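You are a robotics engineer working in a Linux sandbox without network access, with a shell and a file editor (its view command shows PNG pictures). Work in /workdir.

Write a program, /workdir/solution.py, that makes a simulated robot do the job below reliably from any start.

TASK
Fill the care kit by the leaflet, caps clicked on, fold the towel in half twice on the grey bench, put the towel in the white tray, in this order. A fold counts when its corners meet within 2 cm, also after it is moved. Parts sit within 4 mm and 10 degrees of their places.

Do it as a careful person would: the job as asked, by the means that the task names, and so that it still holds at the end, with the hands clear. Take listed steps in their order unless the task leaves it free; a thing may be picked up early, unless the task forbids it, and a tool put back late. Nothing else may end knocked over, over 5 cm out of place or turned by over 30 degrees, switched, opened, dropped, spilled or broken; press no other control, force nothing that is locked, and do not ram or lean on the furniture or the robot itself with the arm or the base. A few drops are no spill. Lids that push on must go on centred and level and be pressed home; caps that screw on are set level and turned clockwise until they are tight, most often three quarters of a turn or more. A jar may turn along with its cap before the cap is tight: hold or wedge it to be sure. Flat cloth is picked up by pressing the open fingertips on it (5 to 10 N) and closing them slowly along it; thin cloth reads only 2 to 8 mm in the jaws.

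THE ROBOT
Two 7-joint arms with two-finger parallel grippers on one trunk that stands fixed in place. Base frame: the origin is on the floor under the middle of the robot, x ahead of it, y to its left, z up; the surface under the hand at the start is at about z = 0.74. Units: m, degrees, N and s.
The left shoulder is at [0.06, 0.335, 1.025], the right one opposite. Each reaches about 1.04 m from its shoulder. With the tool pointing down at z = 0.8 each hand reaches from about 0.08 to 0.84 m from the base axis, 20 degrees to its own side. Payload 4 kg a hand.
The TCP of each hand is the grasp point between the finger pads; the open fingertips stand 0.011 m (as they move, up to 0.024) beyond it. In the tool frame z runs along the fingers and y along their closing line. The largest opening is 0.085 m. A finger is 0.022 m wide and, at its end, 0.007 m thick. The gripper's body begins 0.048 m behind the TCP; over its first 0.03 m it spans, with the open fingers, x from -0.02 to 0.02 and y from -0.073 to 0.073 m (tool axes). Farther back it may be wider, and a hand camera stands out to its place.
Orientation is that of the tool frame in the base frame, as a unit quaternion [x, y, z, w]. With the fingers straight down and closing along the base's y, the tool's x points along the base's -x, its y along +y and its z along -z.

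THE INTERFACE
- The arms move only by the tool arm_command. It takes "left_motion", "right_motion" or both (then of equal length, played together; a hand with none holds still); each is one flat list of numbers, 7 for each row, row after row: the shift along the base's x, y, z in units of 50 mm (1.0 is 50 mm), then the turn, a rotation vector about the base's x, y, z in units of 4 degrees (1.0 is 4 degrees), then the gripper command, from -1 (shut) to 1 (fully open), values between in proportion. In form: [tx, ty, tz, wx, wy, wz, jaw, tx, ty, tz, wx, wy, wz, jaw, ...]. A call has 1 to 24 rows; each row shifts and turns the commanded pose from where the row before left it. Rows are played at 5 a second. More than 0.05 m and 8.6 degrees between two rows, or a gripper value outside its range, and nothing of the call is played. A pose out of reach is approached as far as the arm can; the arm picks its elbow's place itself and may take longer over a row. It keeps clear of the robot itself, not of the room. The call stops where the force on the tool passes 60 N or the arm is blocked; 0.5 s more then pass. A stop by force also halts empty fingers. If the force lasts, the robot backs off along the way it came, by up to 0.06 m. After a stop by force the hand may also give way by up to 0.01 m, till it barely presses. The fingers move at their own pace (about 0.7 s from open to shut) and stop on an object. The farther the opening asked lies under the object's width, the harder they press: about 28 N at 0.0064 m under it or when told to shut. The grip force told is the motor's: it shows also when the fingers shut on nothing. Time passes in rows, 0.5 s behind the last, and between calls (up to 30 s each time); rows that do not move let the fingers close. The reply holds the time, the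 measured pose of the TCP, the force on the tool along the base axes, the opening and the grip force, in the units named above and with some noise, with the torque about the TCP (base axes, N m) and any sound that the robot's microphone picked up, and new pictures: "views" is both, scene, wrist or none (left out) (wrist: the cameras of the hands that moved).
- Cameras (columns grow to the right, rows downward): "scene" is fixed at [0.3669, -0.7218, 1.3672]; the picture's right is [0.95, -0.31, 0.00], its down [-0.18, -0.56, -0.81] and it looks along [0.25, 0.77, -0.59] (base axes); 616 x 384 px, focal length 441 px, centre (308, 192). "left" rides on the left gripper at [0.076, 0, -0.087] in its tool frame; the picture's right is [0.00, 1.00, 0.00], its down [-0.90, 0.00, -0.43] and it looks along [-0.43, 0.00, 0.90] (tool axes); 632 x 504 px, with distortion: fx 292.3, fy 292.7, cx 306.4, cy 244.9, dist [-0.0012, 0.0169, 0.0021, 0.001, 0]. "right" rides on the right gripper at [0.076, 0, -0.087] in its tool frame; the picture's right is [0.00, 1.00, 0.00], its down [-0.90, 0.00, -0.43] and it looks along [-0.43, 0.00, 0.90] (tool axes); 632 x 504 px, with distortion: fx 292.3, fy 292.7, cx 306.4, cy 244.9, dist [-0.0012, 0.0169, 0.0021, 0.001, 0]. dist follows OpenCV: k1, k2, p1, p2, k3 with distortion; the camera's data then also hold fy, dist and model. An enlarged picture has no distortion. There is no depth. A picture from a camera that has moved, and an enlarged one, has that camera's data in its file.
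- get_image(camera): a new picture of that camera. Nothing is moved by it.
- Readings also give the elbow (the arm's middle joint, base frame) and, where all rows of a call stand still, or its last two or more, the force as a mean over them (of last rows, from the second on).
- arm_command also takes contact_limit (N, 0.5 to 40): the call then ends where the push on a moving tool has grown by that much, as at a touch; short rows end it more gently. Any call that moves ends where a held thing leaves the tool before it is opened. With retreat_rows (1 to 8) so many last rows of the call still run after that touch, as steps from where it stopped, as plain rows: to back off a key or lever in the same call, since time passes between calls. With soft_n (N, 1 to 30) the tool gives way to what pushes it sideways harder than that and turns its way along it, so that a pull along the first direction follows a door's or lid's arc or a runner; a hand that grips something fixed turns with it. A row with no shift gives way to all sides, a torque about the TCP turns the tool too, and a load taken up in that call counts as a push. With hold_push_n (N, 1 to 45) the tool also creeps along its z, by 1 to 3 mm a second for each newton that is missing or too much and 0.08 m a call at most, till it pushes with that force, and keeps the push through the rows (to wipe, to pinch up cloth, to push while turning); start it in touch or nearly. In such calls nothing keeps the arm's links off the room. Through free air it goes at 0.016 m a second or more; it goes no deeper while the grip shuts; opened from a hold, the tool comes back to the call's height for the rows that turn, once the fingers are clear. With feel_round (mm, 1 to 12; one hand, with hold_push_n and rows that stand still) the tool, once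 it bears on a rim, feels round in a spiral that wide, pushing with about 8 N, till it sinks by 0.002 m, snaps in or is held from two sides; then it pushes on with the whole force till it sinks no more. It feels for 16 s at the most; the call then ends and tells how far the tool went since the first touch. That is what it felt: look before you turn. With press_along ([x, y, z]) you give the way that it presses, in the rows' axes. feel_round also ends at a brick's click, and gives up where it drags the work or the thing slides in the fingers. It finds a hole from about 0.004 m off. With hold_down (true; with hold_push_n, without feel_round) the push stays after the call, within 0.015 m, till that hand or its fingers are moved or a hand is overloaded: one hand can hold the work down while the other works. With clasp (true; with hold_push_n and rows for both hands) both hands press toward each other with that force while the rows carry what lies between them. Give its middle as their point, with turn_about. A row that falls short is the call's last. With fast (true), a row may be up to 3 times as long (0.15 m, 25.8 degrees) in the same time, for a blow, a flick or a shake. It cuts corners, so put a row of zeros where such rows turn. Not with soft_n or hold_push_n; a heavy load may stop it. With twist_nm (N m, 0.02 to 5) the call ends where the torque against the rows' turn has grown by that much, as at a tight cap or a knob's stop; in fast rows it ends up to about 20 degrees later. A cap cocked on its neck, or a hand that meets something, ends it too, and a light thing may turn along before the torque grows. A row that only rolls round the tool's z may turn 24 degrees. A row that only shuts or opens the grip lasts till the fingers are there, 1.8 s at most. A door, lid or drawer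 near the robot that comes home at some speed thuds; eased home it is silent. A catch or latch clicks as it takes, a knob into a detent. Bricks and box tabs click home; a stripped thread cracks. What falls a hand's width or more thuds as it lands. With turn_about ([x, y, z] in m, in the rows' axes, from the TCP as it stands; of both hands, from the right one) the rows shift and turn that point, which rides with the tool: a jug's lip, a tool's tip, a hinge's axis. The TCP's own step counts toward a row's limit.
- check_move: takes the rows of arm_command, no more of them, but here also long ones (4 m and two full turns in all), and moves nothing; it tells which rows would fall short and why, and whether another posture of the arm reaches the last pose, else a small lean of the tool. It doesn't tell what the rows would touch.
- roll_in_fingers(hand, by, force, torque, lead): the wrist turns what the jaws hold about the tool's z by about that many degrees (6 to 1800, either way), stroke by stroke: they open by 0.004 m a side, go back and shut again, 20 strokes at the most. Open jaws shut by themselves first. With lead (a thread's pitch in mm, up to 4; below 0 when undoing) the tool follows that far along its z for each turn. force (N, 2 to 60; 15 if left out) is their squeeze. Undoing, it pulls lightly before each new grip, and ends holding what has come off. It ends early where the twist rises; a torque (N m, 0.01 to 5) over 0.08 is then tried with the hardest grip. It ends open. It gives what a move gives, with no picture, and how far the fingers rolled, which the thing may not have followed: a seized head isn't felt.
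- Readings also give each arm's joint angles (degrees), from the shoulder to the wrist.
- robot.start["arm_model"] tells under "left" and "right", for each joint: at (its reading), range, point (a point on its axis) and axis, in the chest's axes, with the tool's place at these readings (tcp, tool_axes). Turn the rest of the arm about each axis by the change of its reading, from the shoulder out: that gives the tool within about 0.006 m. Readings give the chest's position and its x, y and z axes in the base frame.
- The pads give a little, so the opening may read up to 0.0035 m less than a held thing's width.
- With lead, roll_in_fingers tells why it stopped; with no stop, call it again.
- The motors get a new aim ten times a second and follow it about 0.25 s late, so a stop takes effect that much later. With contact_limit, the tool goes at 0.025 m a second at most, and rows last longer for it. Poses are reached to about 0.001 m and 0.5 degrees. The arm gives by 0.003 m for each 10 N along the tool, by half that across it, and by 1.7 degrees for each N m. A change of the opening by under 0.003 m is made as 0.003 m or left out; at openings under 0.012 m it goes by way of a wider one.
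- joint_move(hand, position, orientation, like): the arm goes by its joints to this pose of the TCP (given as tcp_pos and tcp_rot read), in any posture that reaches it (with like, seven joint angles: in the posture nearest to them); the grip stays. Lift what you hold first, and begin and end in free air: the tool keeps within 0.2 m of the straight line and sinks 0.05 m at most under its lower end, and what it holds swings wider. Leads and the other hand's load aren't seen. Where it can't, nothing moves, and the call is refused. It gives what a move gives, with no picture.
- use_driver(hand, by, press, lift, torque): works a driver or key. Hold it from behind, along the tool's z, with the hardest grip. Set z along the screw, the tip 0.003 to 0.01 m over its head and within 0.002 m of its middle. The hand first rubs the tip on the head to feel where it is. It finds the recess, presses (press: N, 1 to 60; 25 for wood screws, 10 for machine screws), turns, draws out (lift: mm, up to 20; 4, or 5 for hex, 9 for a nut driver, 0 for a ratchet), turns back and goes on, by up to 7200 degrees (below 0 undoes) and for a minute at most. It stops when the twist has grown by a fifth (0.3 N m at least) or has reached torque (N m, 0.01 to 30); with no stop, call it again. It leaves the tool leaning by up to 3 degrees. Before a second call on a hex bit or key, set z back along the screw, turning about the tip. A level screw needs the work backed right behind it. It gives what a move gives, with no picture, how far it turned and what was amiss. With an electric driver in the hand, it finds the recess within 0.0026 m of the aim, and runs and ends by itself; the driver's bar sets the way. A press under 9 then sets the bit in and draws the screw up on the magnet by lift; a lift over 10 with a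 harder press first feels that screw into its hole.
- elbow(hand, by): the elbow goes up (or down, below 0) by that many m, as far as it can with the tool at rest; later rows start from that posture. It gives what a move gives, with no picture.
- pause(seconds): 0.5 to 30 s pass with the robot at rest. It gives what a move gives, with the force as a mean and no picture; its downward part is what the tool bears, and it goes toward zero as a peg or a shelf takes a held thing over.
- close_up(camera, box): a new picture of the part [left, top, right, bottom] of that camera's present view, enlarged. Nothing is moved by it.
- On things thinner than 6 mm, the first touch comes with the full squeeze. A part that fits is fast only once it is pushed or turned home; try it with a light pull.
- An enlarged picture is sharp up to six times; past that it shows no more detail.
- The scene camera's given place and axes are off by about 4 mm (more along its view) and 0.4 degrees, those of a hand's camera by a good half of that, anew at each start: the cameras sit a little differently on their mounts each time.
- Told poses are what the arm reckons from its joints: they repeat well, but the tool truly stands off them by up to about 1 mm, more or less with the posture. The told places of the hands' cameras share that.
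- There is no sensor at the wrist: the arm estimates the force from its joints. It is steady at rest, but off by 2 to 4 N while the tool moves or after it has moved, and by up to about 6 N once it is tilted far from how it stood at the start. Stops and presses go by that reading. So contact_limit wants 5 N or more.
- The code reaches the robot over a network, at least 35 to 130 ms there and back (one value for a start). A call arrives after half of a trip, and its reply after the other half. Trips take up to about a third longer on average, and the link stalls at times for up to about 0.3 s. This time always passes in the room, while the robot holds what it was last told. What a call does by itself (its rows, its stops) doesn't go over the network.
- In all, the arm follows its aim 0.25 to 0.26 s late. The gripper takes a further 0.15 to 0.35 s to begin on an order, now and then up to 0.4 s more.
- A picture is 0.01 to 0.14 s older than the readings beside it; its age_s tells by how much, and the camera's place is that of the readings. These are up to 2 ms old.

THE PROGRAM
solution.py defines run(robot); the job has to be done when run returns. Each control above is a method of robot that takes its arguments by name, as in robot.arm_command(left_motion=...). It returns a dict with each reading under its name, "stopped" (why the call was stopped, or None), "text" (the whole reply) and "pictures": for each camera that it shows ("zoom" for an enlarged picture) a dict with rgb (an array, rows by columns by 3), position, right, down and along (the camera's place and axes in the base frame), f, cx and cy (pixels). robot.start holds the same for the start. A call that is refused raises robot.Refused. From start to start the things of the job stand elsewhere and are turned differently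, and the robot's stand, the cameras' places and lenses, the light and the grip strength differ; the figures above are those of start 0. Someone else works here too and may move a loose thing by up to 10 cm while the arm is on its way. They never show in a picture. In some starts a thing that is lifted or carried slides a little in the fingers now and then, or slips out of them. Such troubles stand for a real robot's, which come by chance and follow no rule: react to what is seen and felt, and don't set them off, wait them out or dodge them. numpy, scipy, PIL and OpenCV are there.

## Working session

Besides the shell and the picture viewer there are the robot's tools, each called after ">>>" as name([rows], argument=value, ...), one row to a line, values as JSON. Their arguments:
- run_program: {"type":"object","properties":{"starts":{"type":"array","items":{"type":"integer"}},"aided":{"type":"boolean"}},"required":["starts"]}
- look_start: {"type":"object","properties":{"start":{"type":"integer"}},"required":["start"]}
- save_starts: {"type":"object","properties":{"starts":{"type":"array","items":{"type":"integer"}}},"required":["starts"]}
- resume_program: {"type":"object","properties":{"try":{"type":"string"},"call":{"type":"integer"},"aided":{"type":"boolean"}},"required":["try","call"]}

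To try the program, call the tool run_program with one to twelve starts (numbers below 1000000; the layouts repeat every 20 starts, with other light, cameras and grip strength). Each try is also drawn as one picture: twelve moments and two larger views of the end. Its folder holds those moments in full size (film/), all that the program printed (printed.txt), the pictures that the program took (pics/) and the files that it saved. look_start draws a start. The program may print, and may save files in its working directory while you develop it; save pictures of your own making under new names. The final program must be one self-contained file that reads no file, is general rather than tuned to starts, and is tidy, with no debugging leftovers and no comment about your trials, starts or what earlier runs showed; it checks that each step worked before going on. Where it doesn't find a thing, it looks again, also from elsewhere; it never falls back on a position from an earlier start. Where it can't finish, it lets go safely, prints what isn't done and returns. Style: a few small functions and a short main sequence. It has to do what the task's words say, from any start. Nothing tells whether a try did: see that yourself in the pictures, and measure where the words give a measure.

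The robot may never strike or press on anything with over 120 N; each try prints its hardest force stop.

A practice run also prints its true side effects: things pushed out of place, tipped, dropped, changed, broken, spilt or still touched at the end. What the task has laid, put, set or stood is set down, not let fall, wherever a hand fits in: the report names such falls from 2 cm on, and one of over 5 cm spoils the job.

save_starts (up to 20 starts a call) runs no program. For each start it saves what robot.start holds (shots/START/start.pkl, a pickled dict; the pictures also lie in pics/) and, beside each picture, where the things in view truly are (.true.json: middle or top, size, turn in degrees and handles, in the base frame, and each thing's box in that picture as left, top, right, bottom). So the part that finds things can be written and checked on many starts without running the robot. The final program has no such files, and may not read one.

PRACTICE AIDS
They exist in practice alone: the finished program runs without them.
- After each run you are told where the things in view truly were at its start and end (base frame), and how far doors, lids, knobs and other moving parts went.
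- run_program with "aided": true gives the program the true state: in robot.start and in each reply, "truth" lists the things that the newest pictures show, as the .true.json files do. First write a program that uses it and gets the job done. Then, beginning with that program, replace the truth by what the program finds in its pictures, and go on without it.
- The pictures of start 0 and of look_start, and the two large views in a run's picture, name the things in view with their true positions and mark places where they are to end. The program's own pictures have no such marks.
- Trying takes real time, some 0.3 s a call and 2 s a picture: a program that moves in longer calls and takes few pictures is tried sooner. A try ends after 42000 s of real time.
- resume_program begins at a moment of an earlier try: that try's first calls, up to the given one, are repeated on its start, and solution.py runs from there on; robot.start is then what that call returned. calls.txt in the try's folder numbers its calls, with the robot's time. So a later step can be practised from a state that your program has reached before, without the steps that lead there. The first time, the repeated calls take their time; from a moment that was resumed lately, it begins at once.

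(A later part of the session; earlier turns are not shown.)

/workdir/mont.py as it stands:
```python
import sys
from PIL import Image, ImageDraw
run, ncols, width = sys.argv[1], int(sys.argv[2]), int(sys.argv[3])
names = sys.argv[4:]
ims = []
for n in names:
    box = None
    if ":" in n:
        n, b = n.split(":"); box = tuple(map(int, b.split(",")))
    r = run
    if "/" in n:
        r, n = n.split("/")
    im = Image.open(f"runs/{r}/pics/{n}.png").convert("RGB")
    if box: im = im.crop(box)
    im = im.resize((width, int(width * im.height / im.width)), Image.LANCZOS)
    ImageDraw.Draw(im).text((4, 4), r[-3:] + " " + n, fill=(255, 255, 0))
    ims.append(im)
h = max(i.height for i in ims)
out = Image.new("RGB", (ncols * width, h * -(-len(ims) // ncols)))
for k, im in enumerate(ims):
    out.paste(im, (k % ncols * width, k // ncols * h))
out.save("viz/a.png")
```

View /workdir/runs/087_start535/film.png

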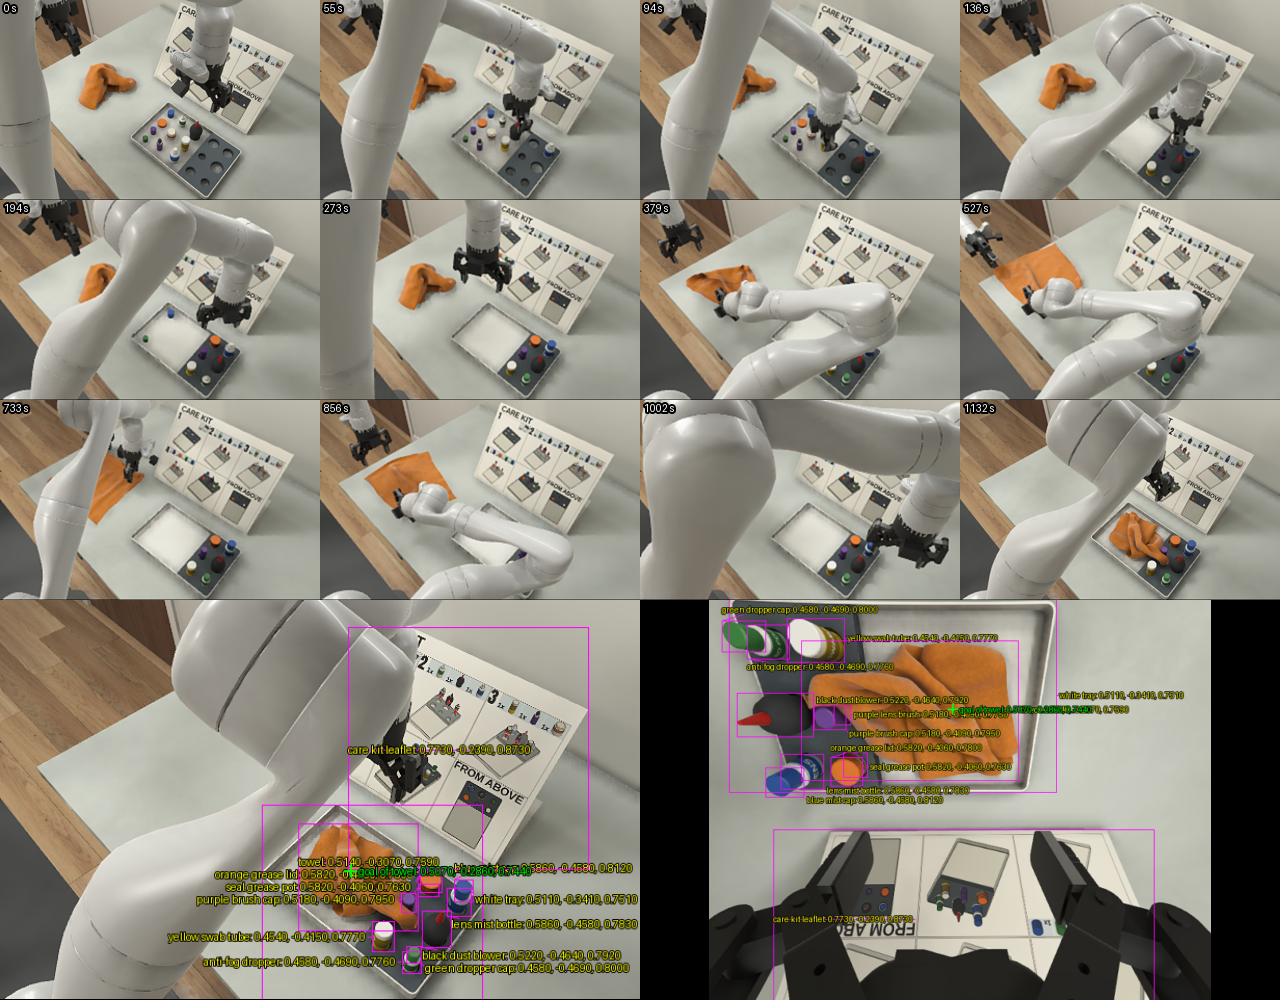

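```bash
cd /workdir && B=':86,0,546,300'; python3 mont.py 087_start535 6 300 169_left$B 187_left$B 204_left$B 211_left$B 229_left$B 247_left$B 264_left$B 270_left$B 288_left$B 305_left$B 322_left$B 346_left$B 363_left$B 401_left$B 417_left$B 444_left$B 445_left$B 452_left$B 453_left$B 466_left$B 467_left$B 479_left$B 480_left$B 491_left$B 504_left$B 511_left$B 087_start536/290_left$B 087_start536/331_right$B 087_start537/338_left$B 087_start537/379_right$B; cat runs/087_start535/printed.txt
```

```text
Not done: put the towel in the tray (the towel does not lie neatly in the tray).
```

View /workdir/viz/a.png

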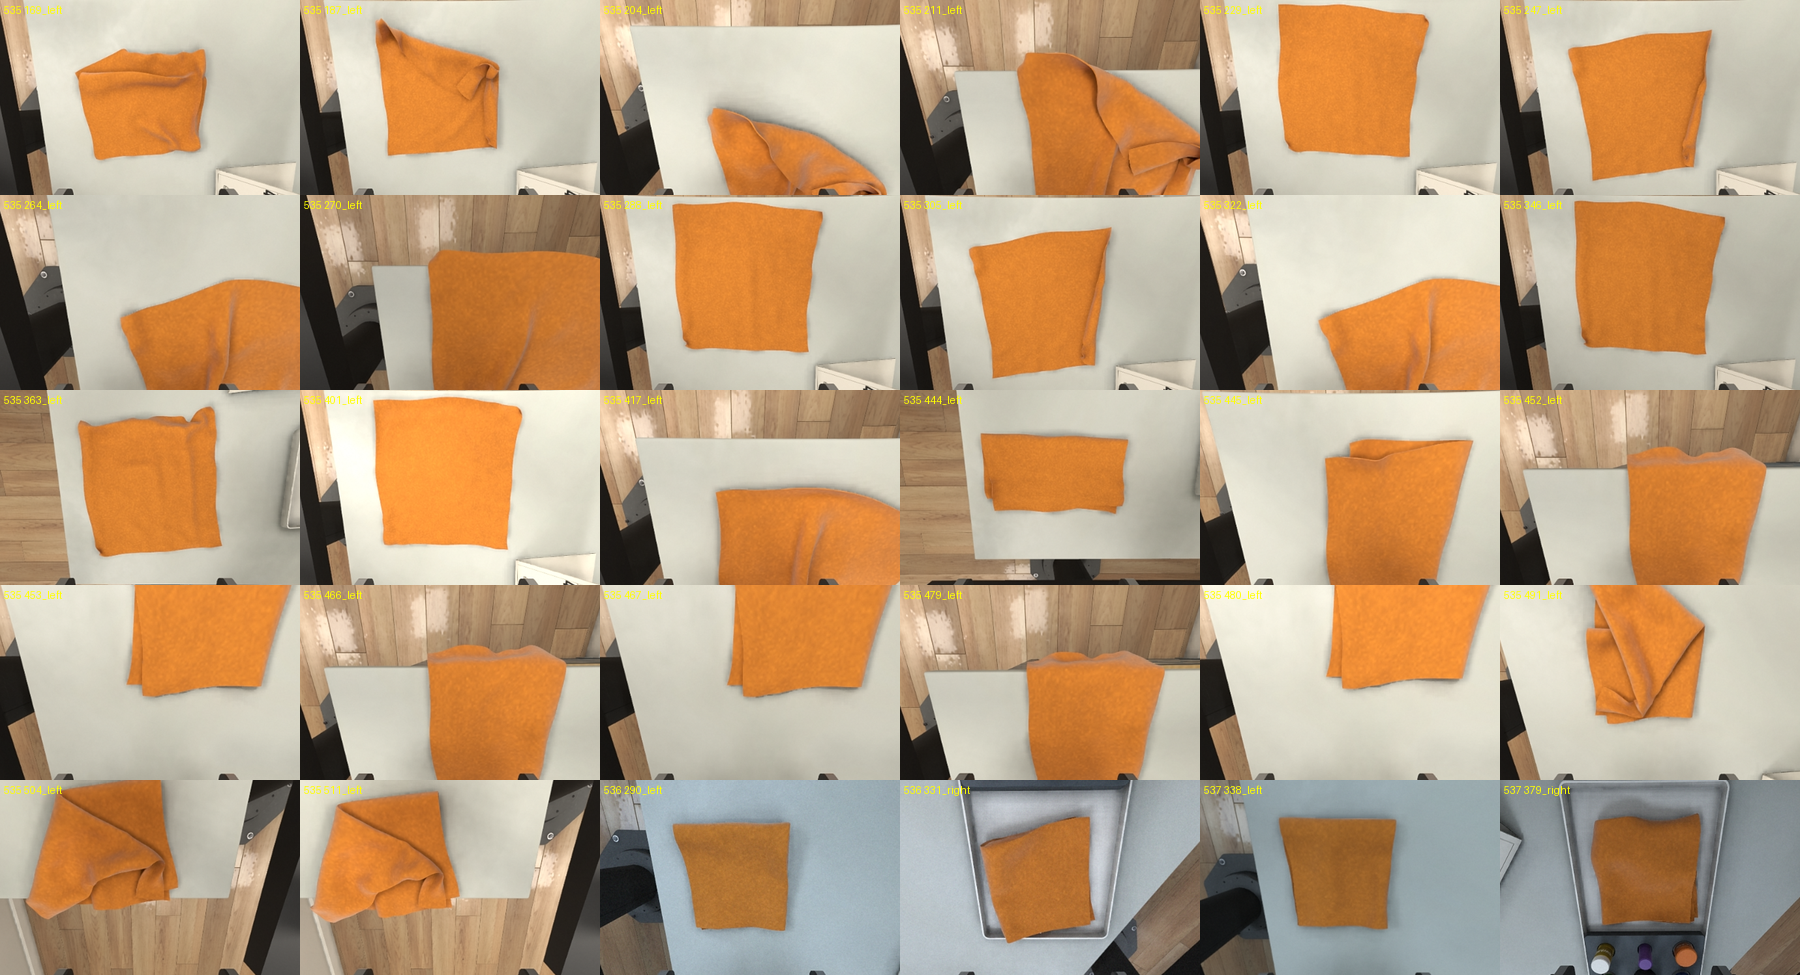

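```bash
cd /workdir; wc -l src/*; cat src/c_towel.py
```

```text
   391 src/a_base.py
   706 src/b_kit.py
   307 src/c_towel.py
   623 src/d_fold.py
    35 src/e_main.py
  2062 total


# ---------------------------------------------------------------- the towel

TOWEL_SIDE = 0.297
PLY = 0.0012
PRESS = 9.0
BITE = 0.044
TILT, FLAT = 45.0, 72.0
AHEAD, DEPTH = 0.024, 0.022
FLAPS = {"clean": 0.07, "creased": 0.082, "missed": 0.092}
CLEAR_OF_EDGE = ((0.05, 0.09, 40), (0.065, 0.03, FLAT), (0.055, -0.04, 90))
WEDGE = ((0.004, -0.04, 100), (0.004, -0.024, 100), (0.011, -0.014, 100), (0.011, -0.006, 100), (0.003, 0.0, 100), (0.003, 0.001, FLAT))
SHORT_WEDGE = ((0.004, -0.04, 100), (0.004, -0.016, 100), (0.006, -0.008, 100), (0.003, 0.0, 100), (0.003, 0.009, 80), (-0.007, 0.009, FLAT))
PEEL = ((0.04, 0.03, 40), (0.12, 0.04, 0), (0.25, 0.042, -35), (0.63, 0.042, -40),
        (0.8, 0.038, -40), (0.95, 0.03, -40), (1.0, 0.018, -40), (1.0, 0.014, -40))
LIFT = ((0.0, 0.02, FLAT, 0), (0.1, 0.08, 45, 0), (0.35, 0.17, 12, 15), (0.6, 0.23, -4, 50), (1.0, 0.25, -10, 90))
LAY = ((1.0, 1.8, 1.0), (1.0, 1.0, 1.0), (0.7, 0.8, 0.85), (0.4, 0.58, 0.55), (0.15, 0.3, 0.2), (0.0, 0.0, 0.0))
SWERVE = {0: -4.0, 90: 4.0, -90: -2.0}
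LAY_TILTS = ((48, 45), (45, 37), (43, 29), (41, 21), (42, 45), (36, 42))
OUT_OF_TRAY = (0.045, 0.01, 9.0)
CREEP, CREEP_ASIDE = (0.0, 0.0135), 0.0035
STACK_GRIP = (0.015, 0.032)
THICKNESS = {1: (0.0011, 0.0025), 2: (0.0021, 0.006), 4: (0.0034, 0.008)}
X, Y = np.eye(2)

# How the left hand takes so many layers over the bench's left edge: how far from their corner,
# with what overhang in each try, and with the towel at what angle.
EdgeGrip = collections.namedtuple("EdgeGrip", "layers ahead overhangs angle")
CLEAN = EdgeGrip(1, 0.031, (0.027, 0.017, 0.027), 0.0)
CREASED = EdgeGrip(1, 0.03, (0.017, 0.027, 0.014), 0.0)
STRIP = EdgeGrip(2, 0.058, (0.027, 0.031, 0.035), 0.0)
SQUARE = EdgeGrip(4, 0.049, (0.031, 0.031, 0.031), -8.0)


class Spoilt(Exception):
    """The towel is not held or does not lie as it should."""


def bench_edges(corner, camera):
    """The bench's front and left edges, from the corner where they meet; from outside, its side would confuse."""
    x, y = to_frame(corner, camera)
    run = np.linspace(0.01, 0.4, 60)
    return [(0, -s, BENCH_Z, 1, 0) for s in run[:60 if x > 0 else 1]] + [(s, 0, BENCH_Z, 0, -1) for s in run[:60 if y < 0 else 1]]


def find_bench(picture):
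    """The bench's front left corner as a frame, or None."""
    plan = Plan((0.4, 0.3), 0.45, 0.004, BENCH_Z)
    red, _, blue = np.moveaxis(plan.draw(picture, balanced(picture), 1e-3), -1, 0)
    grey = np.clip((blue - 0.45) / 0.25, 0, 1) * np.clip((1.15 - red / blue) / 0.1, 0, 1)
    clear = ndimage.minimum_filter(in_view(picture, project(picture, plan.points)), 7)
    front, left = [clear * sign * ndimage.gaussian_filter(grey, 1.0, order=order) for sign, order in ((1, (1, 0)), (-1, (0, 1)))]
    strength = np.minimum(ndimage.uniform_filter1d(front, 31, axis=1, origin=15), ndimage.uniform_filter1d(left, 31, axis=0, origin=-15))
    return np.r_[plan.place(np.unravel_index(strength.argmax(), strength.shape)), 0.0] if strength.max() > 0.15 else None


def warmth(picture, white=None):
    rgb = balanced(picture, white)
    return np.log(rgb[..., 0] / rgb[..., 2])


def sight_ends(picture):
    """Where the lines of sight of an enlarged picture meet the level of the bench."""
    v, u = np.indices(picture["rgb"].shape[:2])[..., None] + 0.5
    sight = picture["f"] * picture["along"] + (u - picture["cx"]) * picture["right"] + (v - picture["cy"]) * picture["down"]
    return picture["position"] + sight * (BENCH_Z - picture["position"][2]) / np.minimum(sight[..., 2:], -1.0)


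def lowest_point(picture, mask, place, reach):
    """The lowest pixel of a picture's mask within reach of a place, or None."""
    scale = picture["f"] / np.linalg.norm(place - picture["position"])
    labels = ndimage.label(mask, np.ones((3, 3)))[0]
    pixels = np.argwhere((labels > 0) & (np.bincount(labels.ravel())[labels] > 300))[:, ::-1] + 0.5
    pixels = pixels[np.linalg.norm(pixels - project(picture, place), axis=1) < reach * scale]
    if not len(pixels):
        return None
    return pixels[pixels[:, 1] > pixels[:, 1].max() - 0.001 * scale].mean(axis=0) + [0.0, 0.001 * scale]


def outline(plan, mask):
    """The outline of the largest patch, counter-clockwise, one point a millimetre, and its area."""
    contours, _ = cv2.findContours((mask > 0.5).astype(np.uint8), cv2.RETR_EXTERNAL, cv2.CHAIN_APPROX_NONE)
    if not contours:
        return None, 0.0
    points = plan.place(max(contours, key=cv2.contourArea)[:, 0, ::-1])
    area = 0.5 * np.sum(points[:, 0] * np.roll(points[:, 1], -1) - points[:, 1] * np.roll(points[:, 0], -1))
    points = ndimage.gaussian_filter1d(points[::1 if area > 0 else -1], 1.5, axis=0, mode="wrap")
    points = np.vstack([points, points[:1]])
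    run = np.r_[0, np.cumsum(np.linalg.norm(np.diff(points, axis=0), axis=1))]
    even = np.arange(0, max(run[-1], 0.002), 0.001)
    return np.stack([np.interp(even, run, points[:, k]) for k in (0, 1)], axis=1), abs(area)


def line_through(points):
    """A point and the direction of the best line, and the points' scatter about it."""
    middle = points.mean(axis=0)
    direction = np.linalg.svd(points - middle, full_matrices=False)[2][0]
    direction *= np.sign(direction @ (points[-1] - points[0])) or 1.0
    return middle, direction, np.std((points - middle) @ across(direction))


def crossing(p, u, q, v):
    return p + u * ((q - p) @ across(v)) / (u @ across(v))


class Tip:
    """A convex bend of the outline, with how much it looks like a corner of the towel."""

    def __init__(self, points, index):
        self.index = index
        before = line_through(stretch_of(points, index - 45, 40))
        after = line_through(stretch_of(points, index + 6, 40))
        self.angle = 180.0 - wrap(bearing(after[1]) - bearing(before[1]))
        self.inward = unit(across(before[1]) + across(after[1]))
        self.place = points[index]
        self.quality = 0.0
        if 50 < self.angle < 135:
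            apex = crossing(*before[:2], *after[:2])
            gap = np.linalg.norm(apex - points[index])
            self.quality = np.exp(-0.5 * (((self.angle - 90) / 14) ** 2 + (max(gap - 0.003, 0) / 0.004) ** 2
                                          + (max(before[2], after[2]) / 0.0015) ** 2))
            if gap < 0.006:
                self.place = apex


def tips(points):
    if points is None or len(points) < 100:
        return []
    ahead, behind = np.roll(points, -16, axis=0) - points, points - np.roll(points, 16, axis=0)
    turn = np.degrees(np.arctan2(behind[:, 0] * ahead[:, 1] - behind[:, 1] * ahead[:, 0], (ahead * behind).sum(axis=1)))
    peaks = (turn == ndimage.maximum_filter1d(turn, 31, mode="wrap")) & (turn > 28)
    return [Tip(points, int(i)) for i in np.flatnonzero(peaks)]


def tip_near(points, place, inward, reach):
    """The outermost tip of an outline near a place, or None."""
    found = [t for t in tips(points) if t.inward @ inward > 0.7 and np.linalg.norm(t.place - place) < reach]
    print("   corner", [((t.place * 1000).round().tolist(), round(t.angle), round(float(t.quality), 2)) for t in found])
    return min(found, key=lambda t: t.place @ inward, default=None)


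def stretch_of(points, first, count):
    """So many points of the outline from the first on, backward if the count is negative."""
    return points.take(range(first, first + count, np.sign(count)), axis=0, mode="wrap")


def bulge(points):
    """How far a stretch of the outline strays from its chord."""
    return np.abs((points - points[0]) @ across(unit(points[-1] - points[0]))).max()


def near_corners(points, area):
    """The near left and near right corners, if a whole edge runs between them and the right side edge is straight; else None.
    Between sharp corners the edge may have a pleat; on a towel that lies flat, the corners may be curled."""
    for right, left in itertools.permutations(tips(points), 2):
        run, span = (right.index - left.index) % len(points), np.linalg.norm(left.place - right.place)
        if area > 0.052 and 66 < right.angle < 100 and right.quality > (0.1 if area > 0.075 else 0.3) \
                and abs(bearing(right.inward) - 45) < 30 and bulge(stretch_of(points, right.index, 110)) < 0.008 \
                and max(0.272 - 0.07 * min(left.quality, right.quality), 0.238) < span < 0.31 and run < 325 \
                and 60 < left.angle < 115 and bulge(stretch_of(points, left.index, run)) < 0.03:
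            return [Corner(h, t.place, wrap(bearing(t.inward) + SIDE[h] * 45)) for h, t in zip(HANDS, (left, right))]
    return None


def outermost(points, corner, reach):
    """The point of the outline that lies farthest out at a corner, within reach of it, and how much of the corner is missing there."""
    axes = np.array([corner.point(1, 0), corner.point(0, 1)]) - corner.place
    near = [] if points is None else points[np.linalg.norm(points - corner.place, axis=1) < reach]
    if not len(near):
        raise Spoilt("a corner is not where it should be")
    place = near[(near @ axes.sum(axis=0)).argmin()]
    local = (points - place) @ axes.T
    edges = [local[(np.abs(local[:, k] - 0.055) < 0.025) & (local[:, 1 - k] < 0.02), 1 - k] for k in (0, 1)]
    return place, -0.707 * sum(np.median(edge) for edge in edges if len(edge))


def outer_corner(points, corner):
    """The corner in which the outermost edges of all the layers at a corner would meet."""
    axes = np.array([corner.point(1, 0), corner.point(0, 1)]) - corner.place
    local = (points - corner.place) @ axes.T
    return corner.place + [local[np.abs(local[:, 1 - k]) < reach, k].min() for k, reach in enumerate((0.015, 0.03))] @ axes


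def edge_points(points, first, last):
    """Two points of an edge that runs from one index of the outline to a later one, as tips."""
    ends = [Tip(points, index % len(points)) for index in (first, last)]
    inward = 0.707 * across(unit(points[ends[1].index] - points[ends[0].index]))
    for end in ends:
        end.place, end.inward, end.quality = points[end.index], inward, 0.0
    return ends


def grips(points, found, combed):
    """Pairs of tips to lift the towel by, each with its worth; from the first to the second the towel is on the left.
    A whole edge is best. A corner's edge brings a whole edge out; once the towel is combed, its nearest tip is a corner.
    Edges are taken well away from their corners, which a pinch would crease. A heap is taken by its longest, sharpest lobes."""
    middle, area = points.mean(axis=0), cv2.contourArea(points.astype(np.float32))
    for a in found:
        for b in found:
            run, span = (b.index - a.index) % len(points), np.linalg.norm(b.place - a.place)
            if 0.25 < span < 0.325 and run < 350 and bulge(stretch_of(points, a.index, run)) < 0.025 and area > 0.05 \
                    and max(abs(a.angle - 90), abs(b.angle - 90)) < 28 and max(a.quality, b.quality) > 0.3:
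                yield (3 + a.quality + b.quality - abs(span - TOWEL_SIDE) / 0.04, *edge_points(points, a.index + 55, b.index - 55))
            elif 0.08 < span and run < len(points) / 2:
                lobes = sum(min(np.linalg.norm(t.place - middle), 0.13) - max(t.angle, 45) / 1000 for t in (a, b))
                yield 10 * lobes - 5 * span - 0.6, a, b
        trailing = combed and a.angle < 115 and a.place[0] < points[:, 0].min() + 0.005
        for way in (1, -1) * int(trailing or a.quality > 0.35):
            arm = next((n for n in range(60, 260, 5) if bulge(stretch_of(points, a.index, way * n)) > 0.004 + 3e-5 * n), 260)
            if arm > 125 or trailing:
                far = np.clip(arm - 15, 130, 230)
                ends = edge_points(points, *sorted(a.index + way * n for n in (min(far - 95, 55), far)))
                yield (1 + 0.5 * max(a.quality, trailing) + arm / 250 + 0.15 * (ends[way > 0].place[1] > a.place[1]), *ends)


def ranked(points, found, combed, creased):
    """The grips with their worth, the best first. The near edge, which was combed last, is the likeliest to be clean.
    The creased side of the towel should not come to the left hand."""
    options = []
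    for worth, a, b in grips(points, found, combed):
        for grip in (Grip(a, b, 1.0), Grip(b, a, -1.0)):
            _, angle, _, inward = grip.line()
            bonus = 0.3 * inward[0] * (worth > 1) - 0.3 * max(creased @ heading(angle), 0.0) - 0.02 * abs(angle - 90) / 90
            options += [(worth + bonus, grip)] * int(abs(angle - 90) < 115)
    return sorted(options, key=lambda option: -option[0])


def quad(points):
    """The outline's outermost points toward its four corners: near left, near right, far left, far right."""
    turn = cv2.minAreaRect((points * 1000).astype(np.float32))[2]
    ahead = heading((turn + 45) % 90 - 45)
    return np.array([points[np.argmax(points @ (x * ahead + y * across(ahead)))] for x in (-1, 1) for y in (1, -1)])


def neat(points, area, length):
    """Whether an outline is that of the towel folded to half its side by this length, with nothing standing out."""
    sides = np.sort(cv2.minAreaRect((points * 1000).astype(np.float32))[1]) / 1000 if area > 0.01 else np.zeros(2)
    print("   neat", (sides * 1000).round().tolist(), round(area, 4), round(area / max(sides.prod(), 1e-6), 3))
    return (np.abs(sides - [TOWEL_SIDE / 2, length] - 0.008) < 0.022).all() and area > 0.82 * sides.prod()


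def touch_pose(xy, up, yaw, lean, opening):
    """The pose with the lowest edge of the fingertips up above the bench at xy."""
    p = pose(at_height(xy, BENCH_Z + up), yaw, lean, opening)
    return changed(p, 0.009 * np.sin(np.radians(np.linalg.norm(lean))) * UP - finger_length(opening) * rotation(p).apply(UP))


def level_pose(hand, xy, up, yaw, opening=0.0, lean=(0.0, 0.0)):
    """The touch pose, leant further as the arm's reach needs; open fingertips stay level."""
    away = unit(xy - SHOULDER[hand][:2])
    p = within_reach(hand, touch_pose(xy, up, yaw, lean, opening), heading(yaw) * np.sign(heading(yaw) @ away) if opening else away)
    return touch_pose(xy, up, yaw, p[4:6], opening)


def pad_pose(corner, layers):
    """The left hand with its open fingertips just inside a near left corner of so many layers: one behind the other,
    or, to turn the folded towel, on both sides of its diagonal."""
    if layers == 4:
        return level_pose("left", corner.point(0.068, 0.074), layers * PLY, 135 + corner.angle, OPEN)
    p = touch_pose(corner.point(0.06, 0.047), layers * PLY, 270 + corner.angle, (0.0, 0.0), OPEN)
    return within_reach("left", p, heading(corner.angle))


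def opened(p, opening, side=0.0):
    """The pose with another opening in which that fingertip keeps its place."""
    new = changed(p, opening=opening)
    return changed(new, fingertip(p, side) - fingertip(new, side))


def face_pose(hand, xy, up, angle, opening=0.0, tilt=TILT, roll=0.0, back=0.0):
    """The hand at its own side of the towel, whose side edges run at angle, with the fingers leant inward
    by tilt and backward by back. The end of the lower pad is up above the bench at xy."""
    p = pose(UP, 180 + angle + SIDE[hand] * roll, tilt * heading(angle - SIDE[hand] * 90) - back * heading(angle), opening)
    return changed(p, at_height(xy, BENCH_Z + up) - fingertip(p, -SIDE[hand]))


def eased(hand, poses_of):
    """The poses that poses_of gives for the least backward lean at which the arm is at ease in them all."""
    options = map(poses_of, sorted(range(-20, 40), key=abs))
    return next((poses for poses in options if all(at_ease(hand, p) for p in poses)), poses_of(0))


def easy_face_pose(hand, xy, up, angle, tilt=TILT, roll=0.0, back=0.0):
    return eased(hand, lambda more: [face_pose(hand, xy, up, angle, 0.0, tilt, roll, back + more)])[0]


class Corner:
    """A near corner of the towel on a hand's side."""

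    def __init__(self, hand, place, angle):
        self.hand, self.place, self.angle = hand, place, angle

    def point(self, ahead, inward):
        return self.place + ahead * heading(self.angle) + inward * heading(self.angle - SIDE[self.hand] * 90)


class Grip:
    """A tip for each hand. The towel lies to the right of the line from the right hand to the left one, if the way is 1."""

    def __init__(self, left, right, way):
        self.ends, self.way = {"left": left, "right": right}, way

    def line(self):
        """Centre, angle and span of two pinches just inside the tips, and the direction into the towel."""
        left, right = [t.place + 0.026 * t.inward for t in self.ends.values()]
        return (left + right) / 2, 90 + wrap(bearing(left - right) - 90), np.linalg.norm(left - right), -self.way * across(unit(left - right))
```

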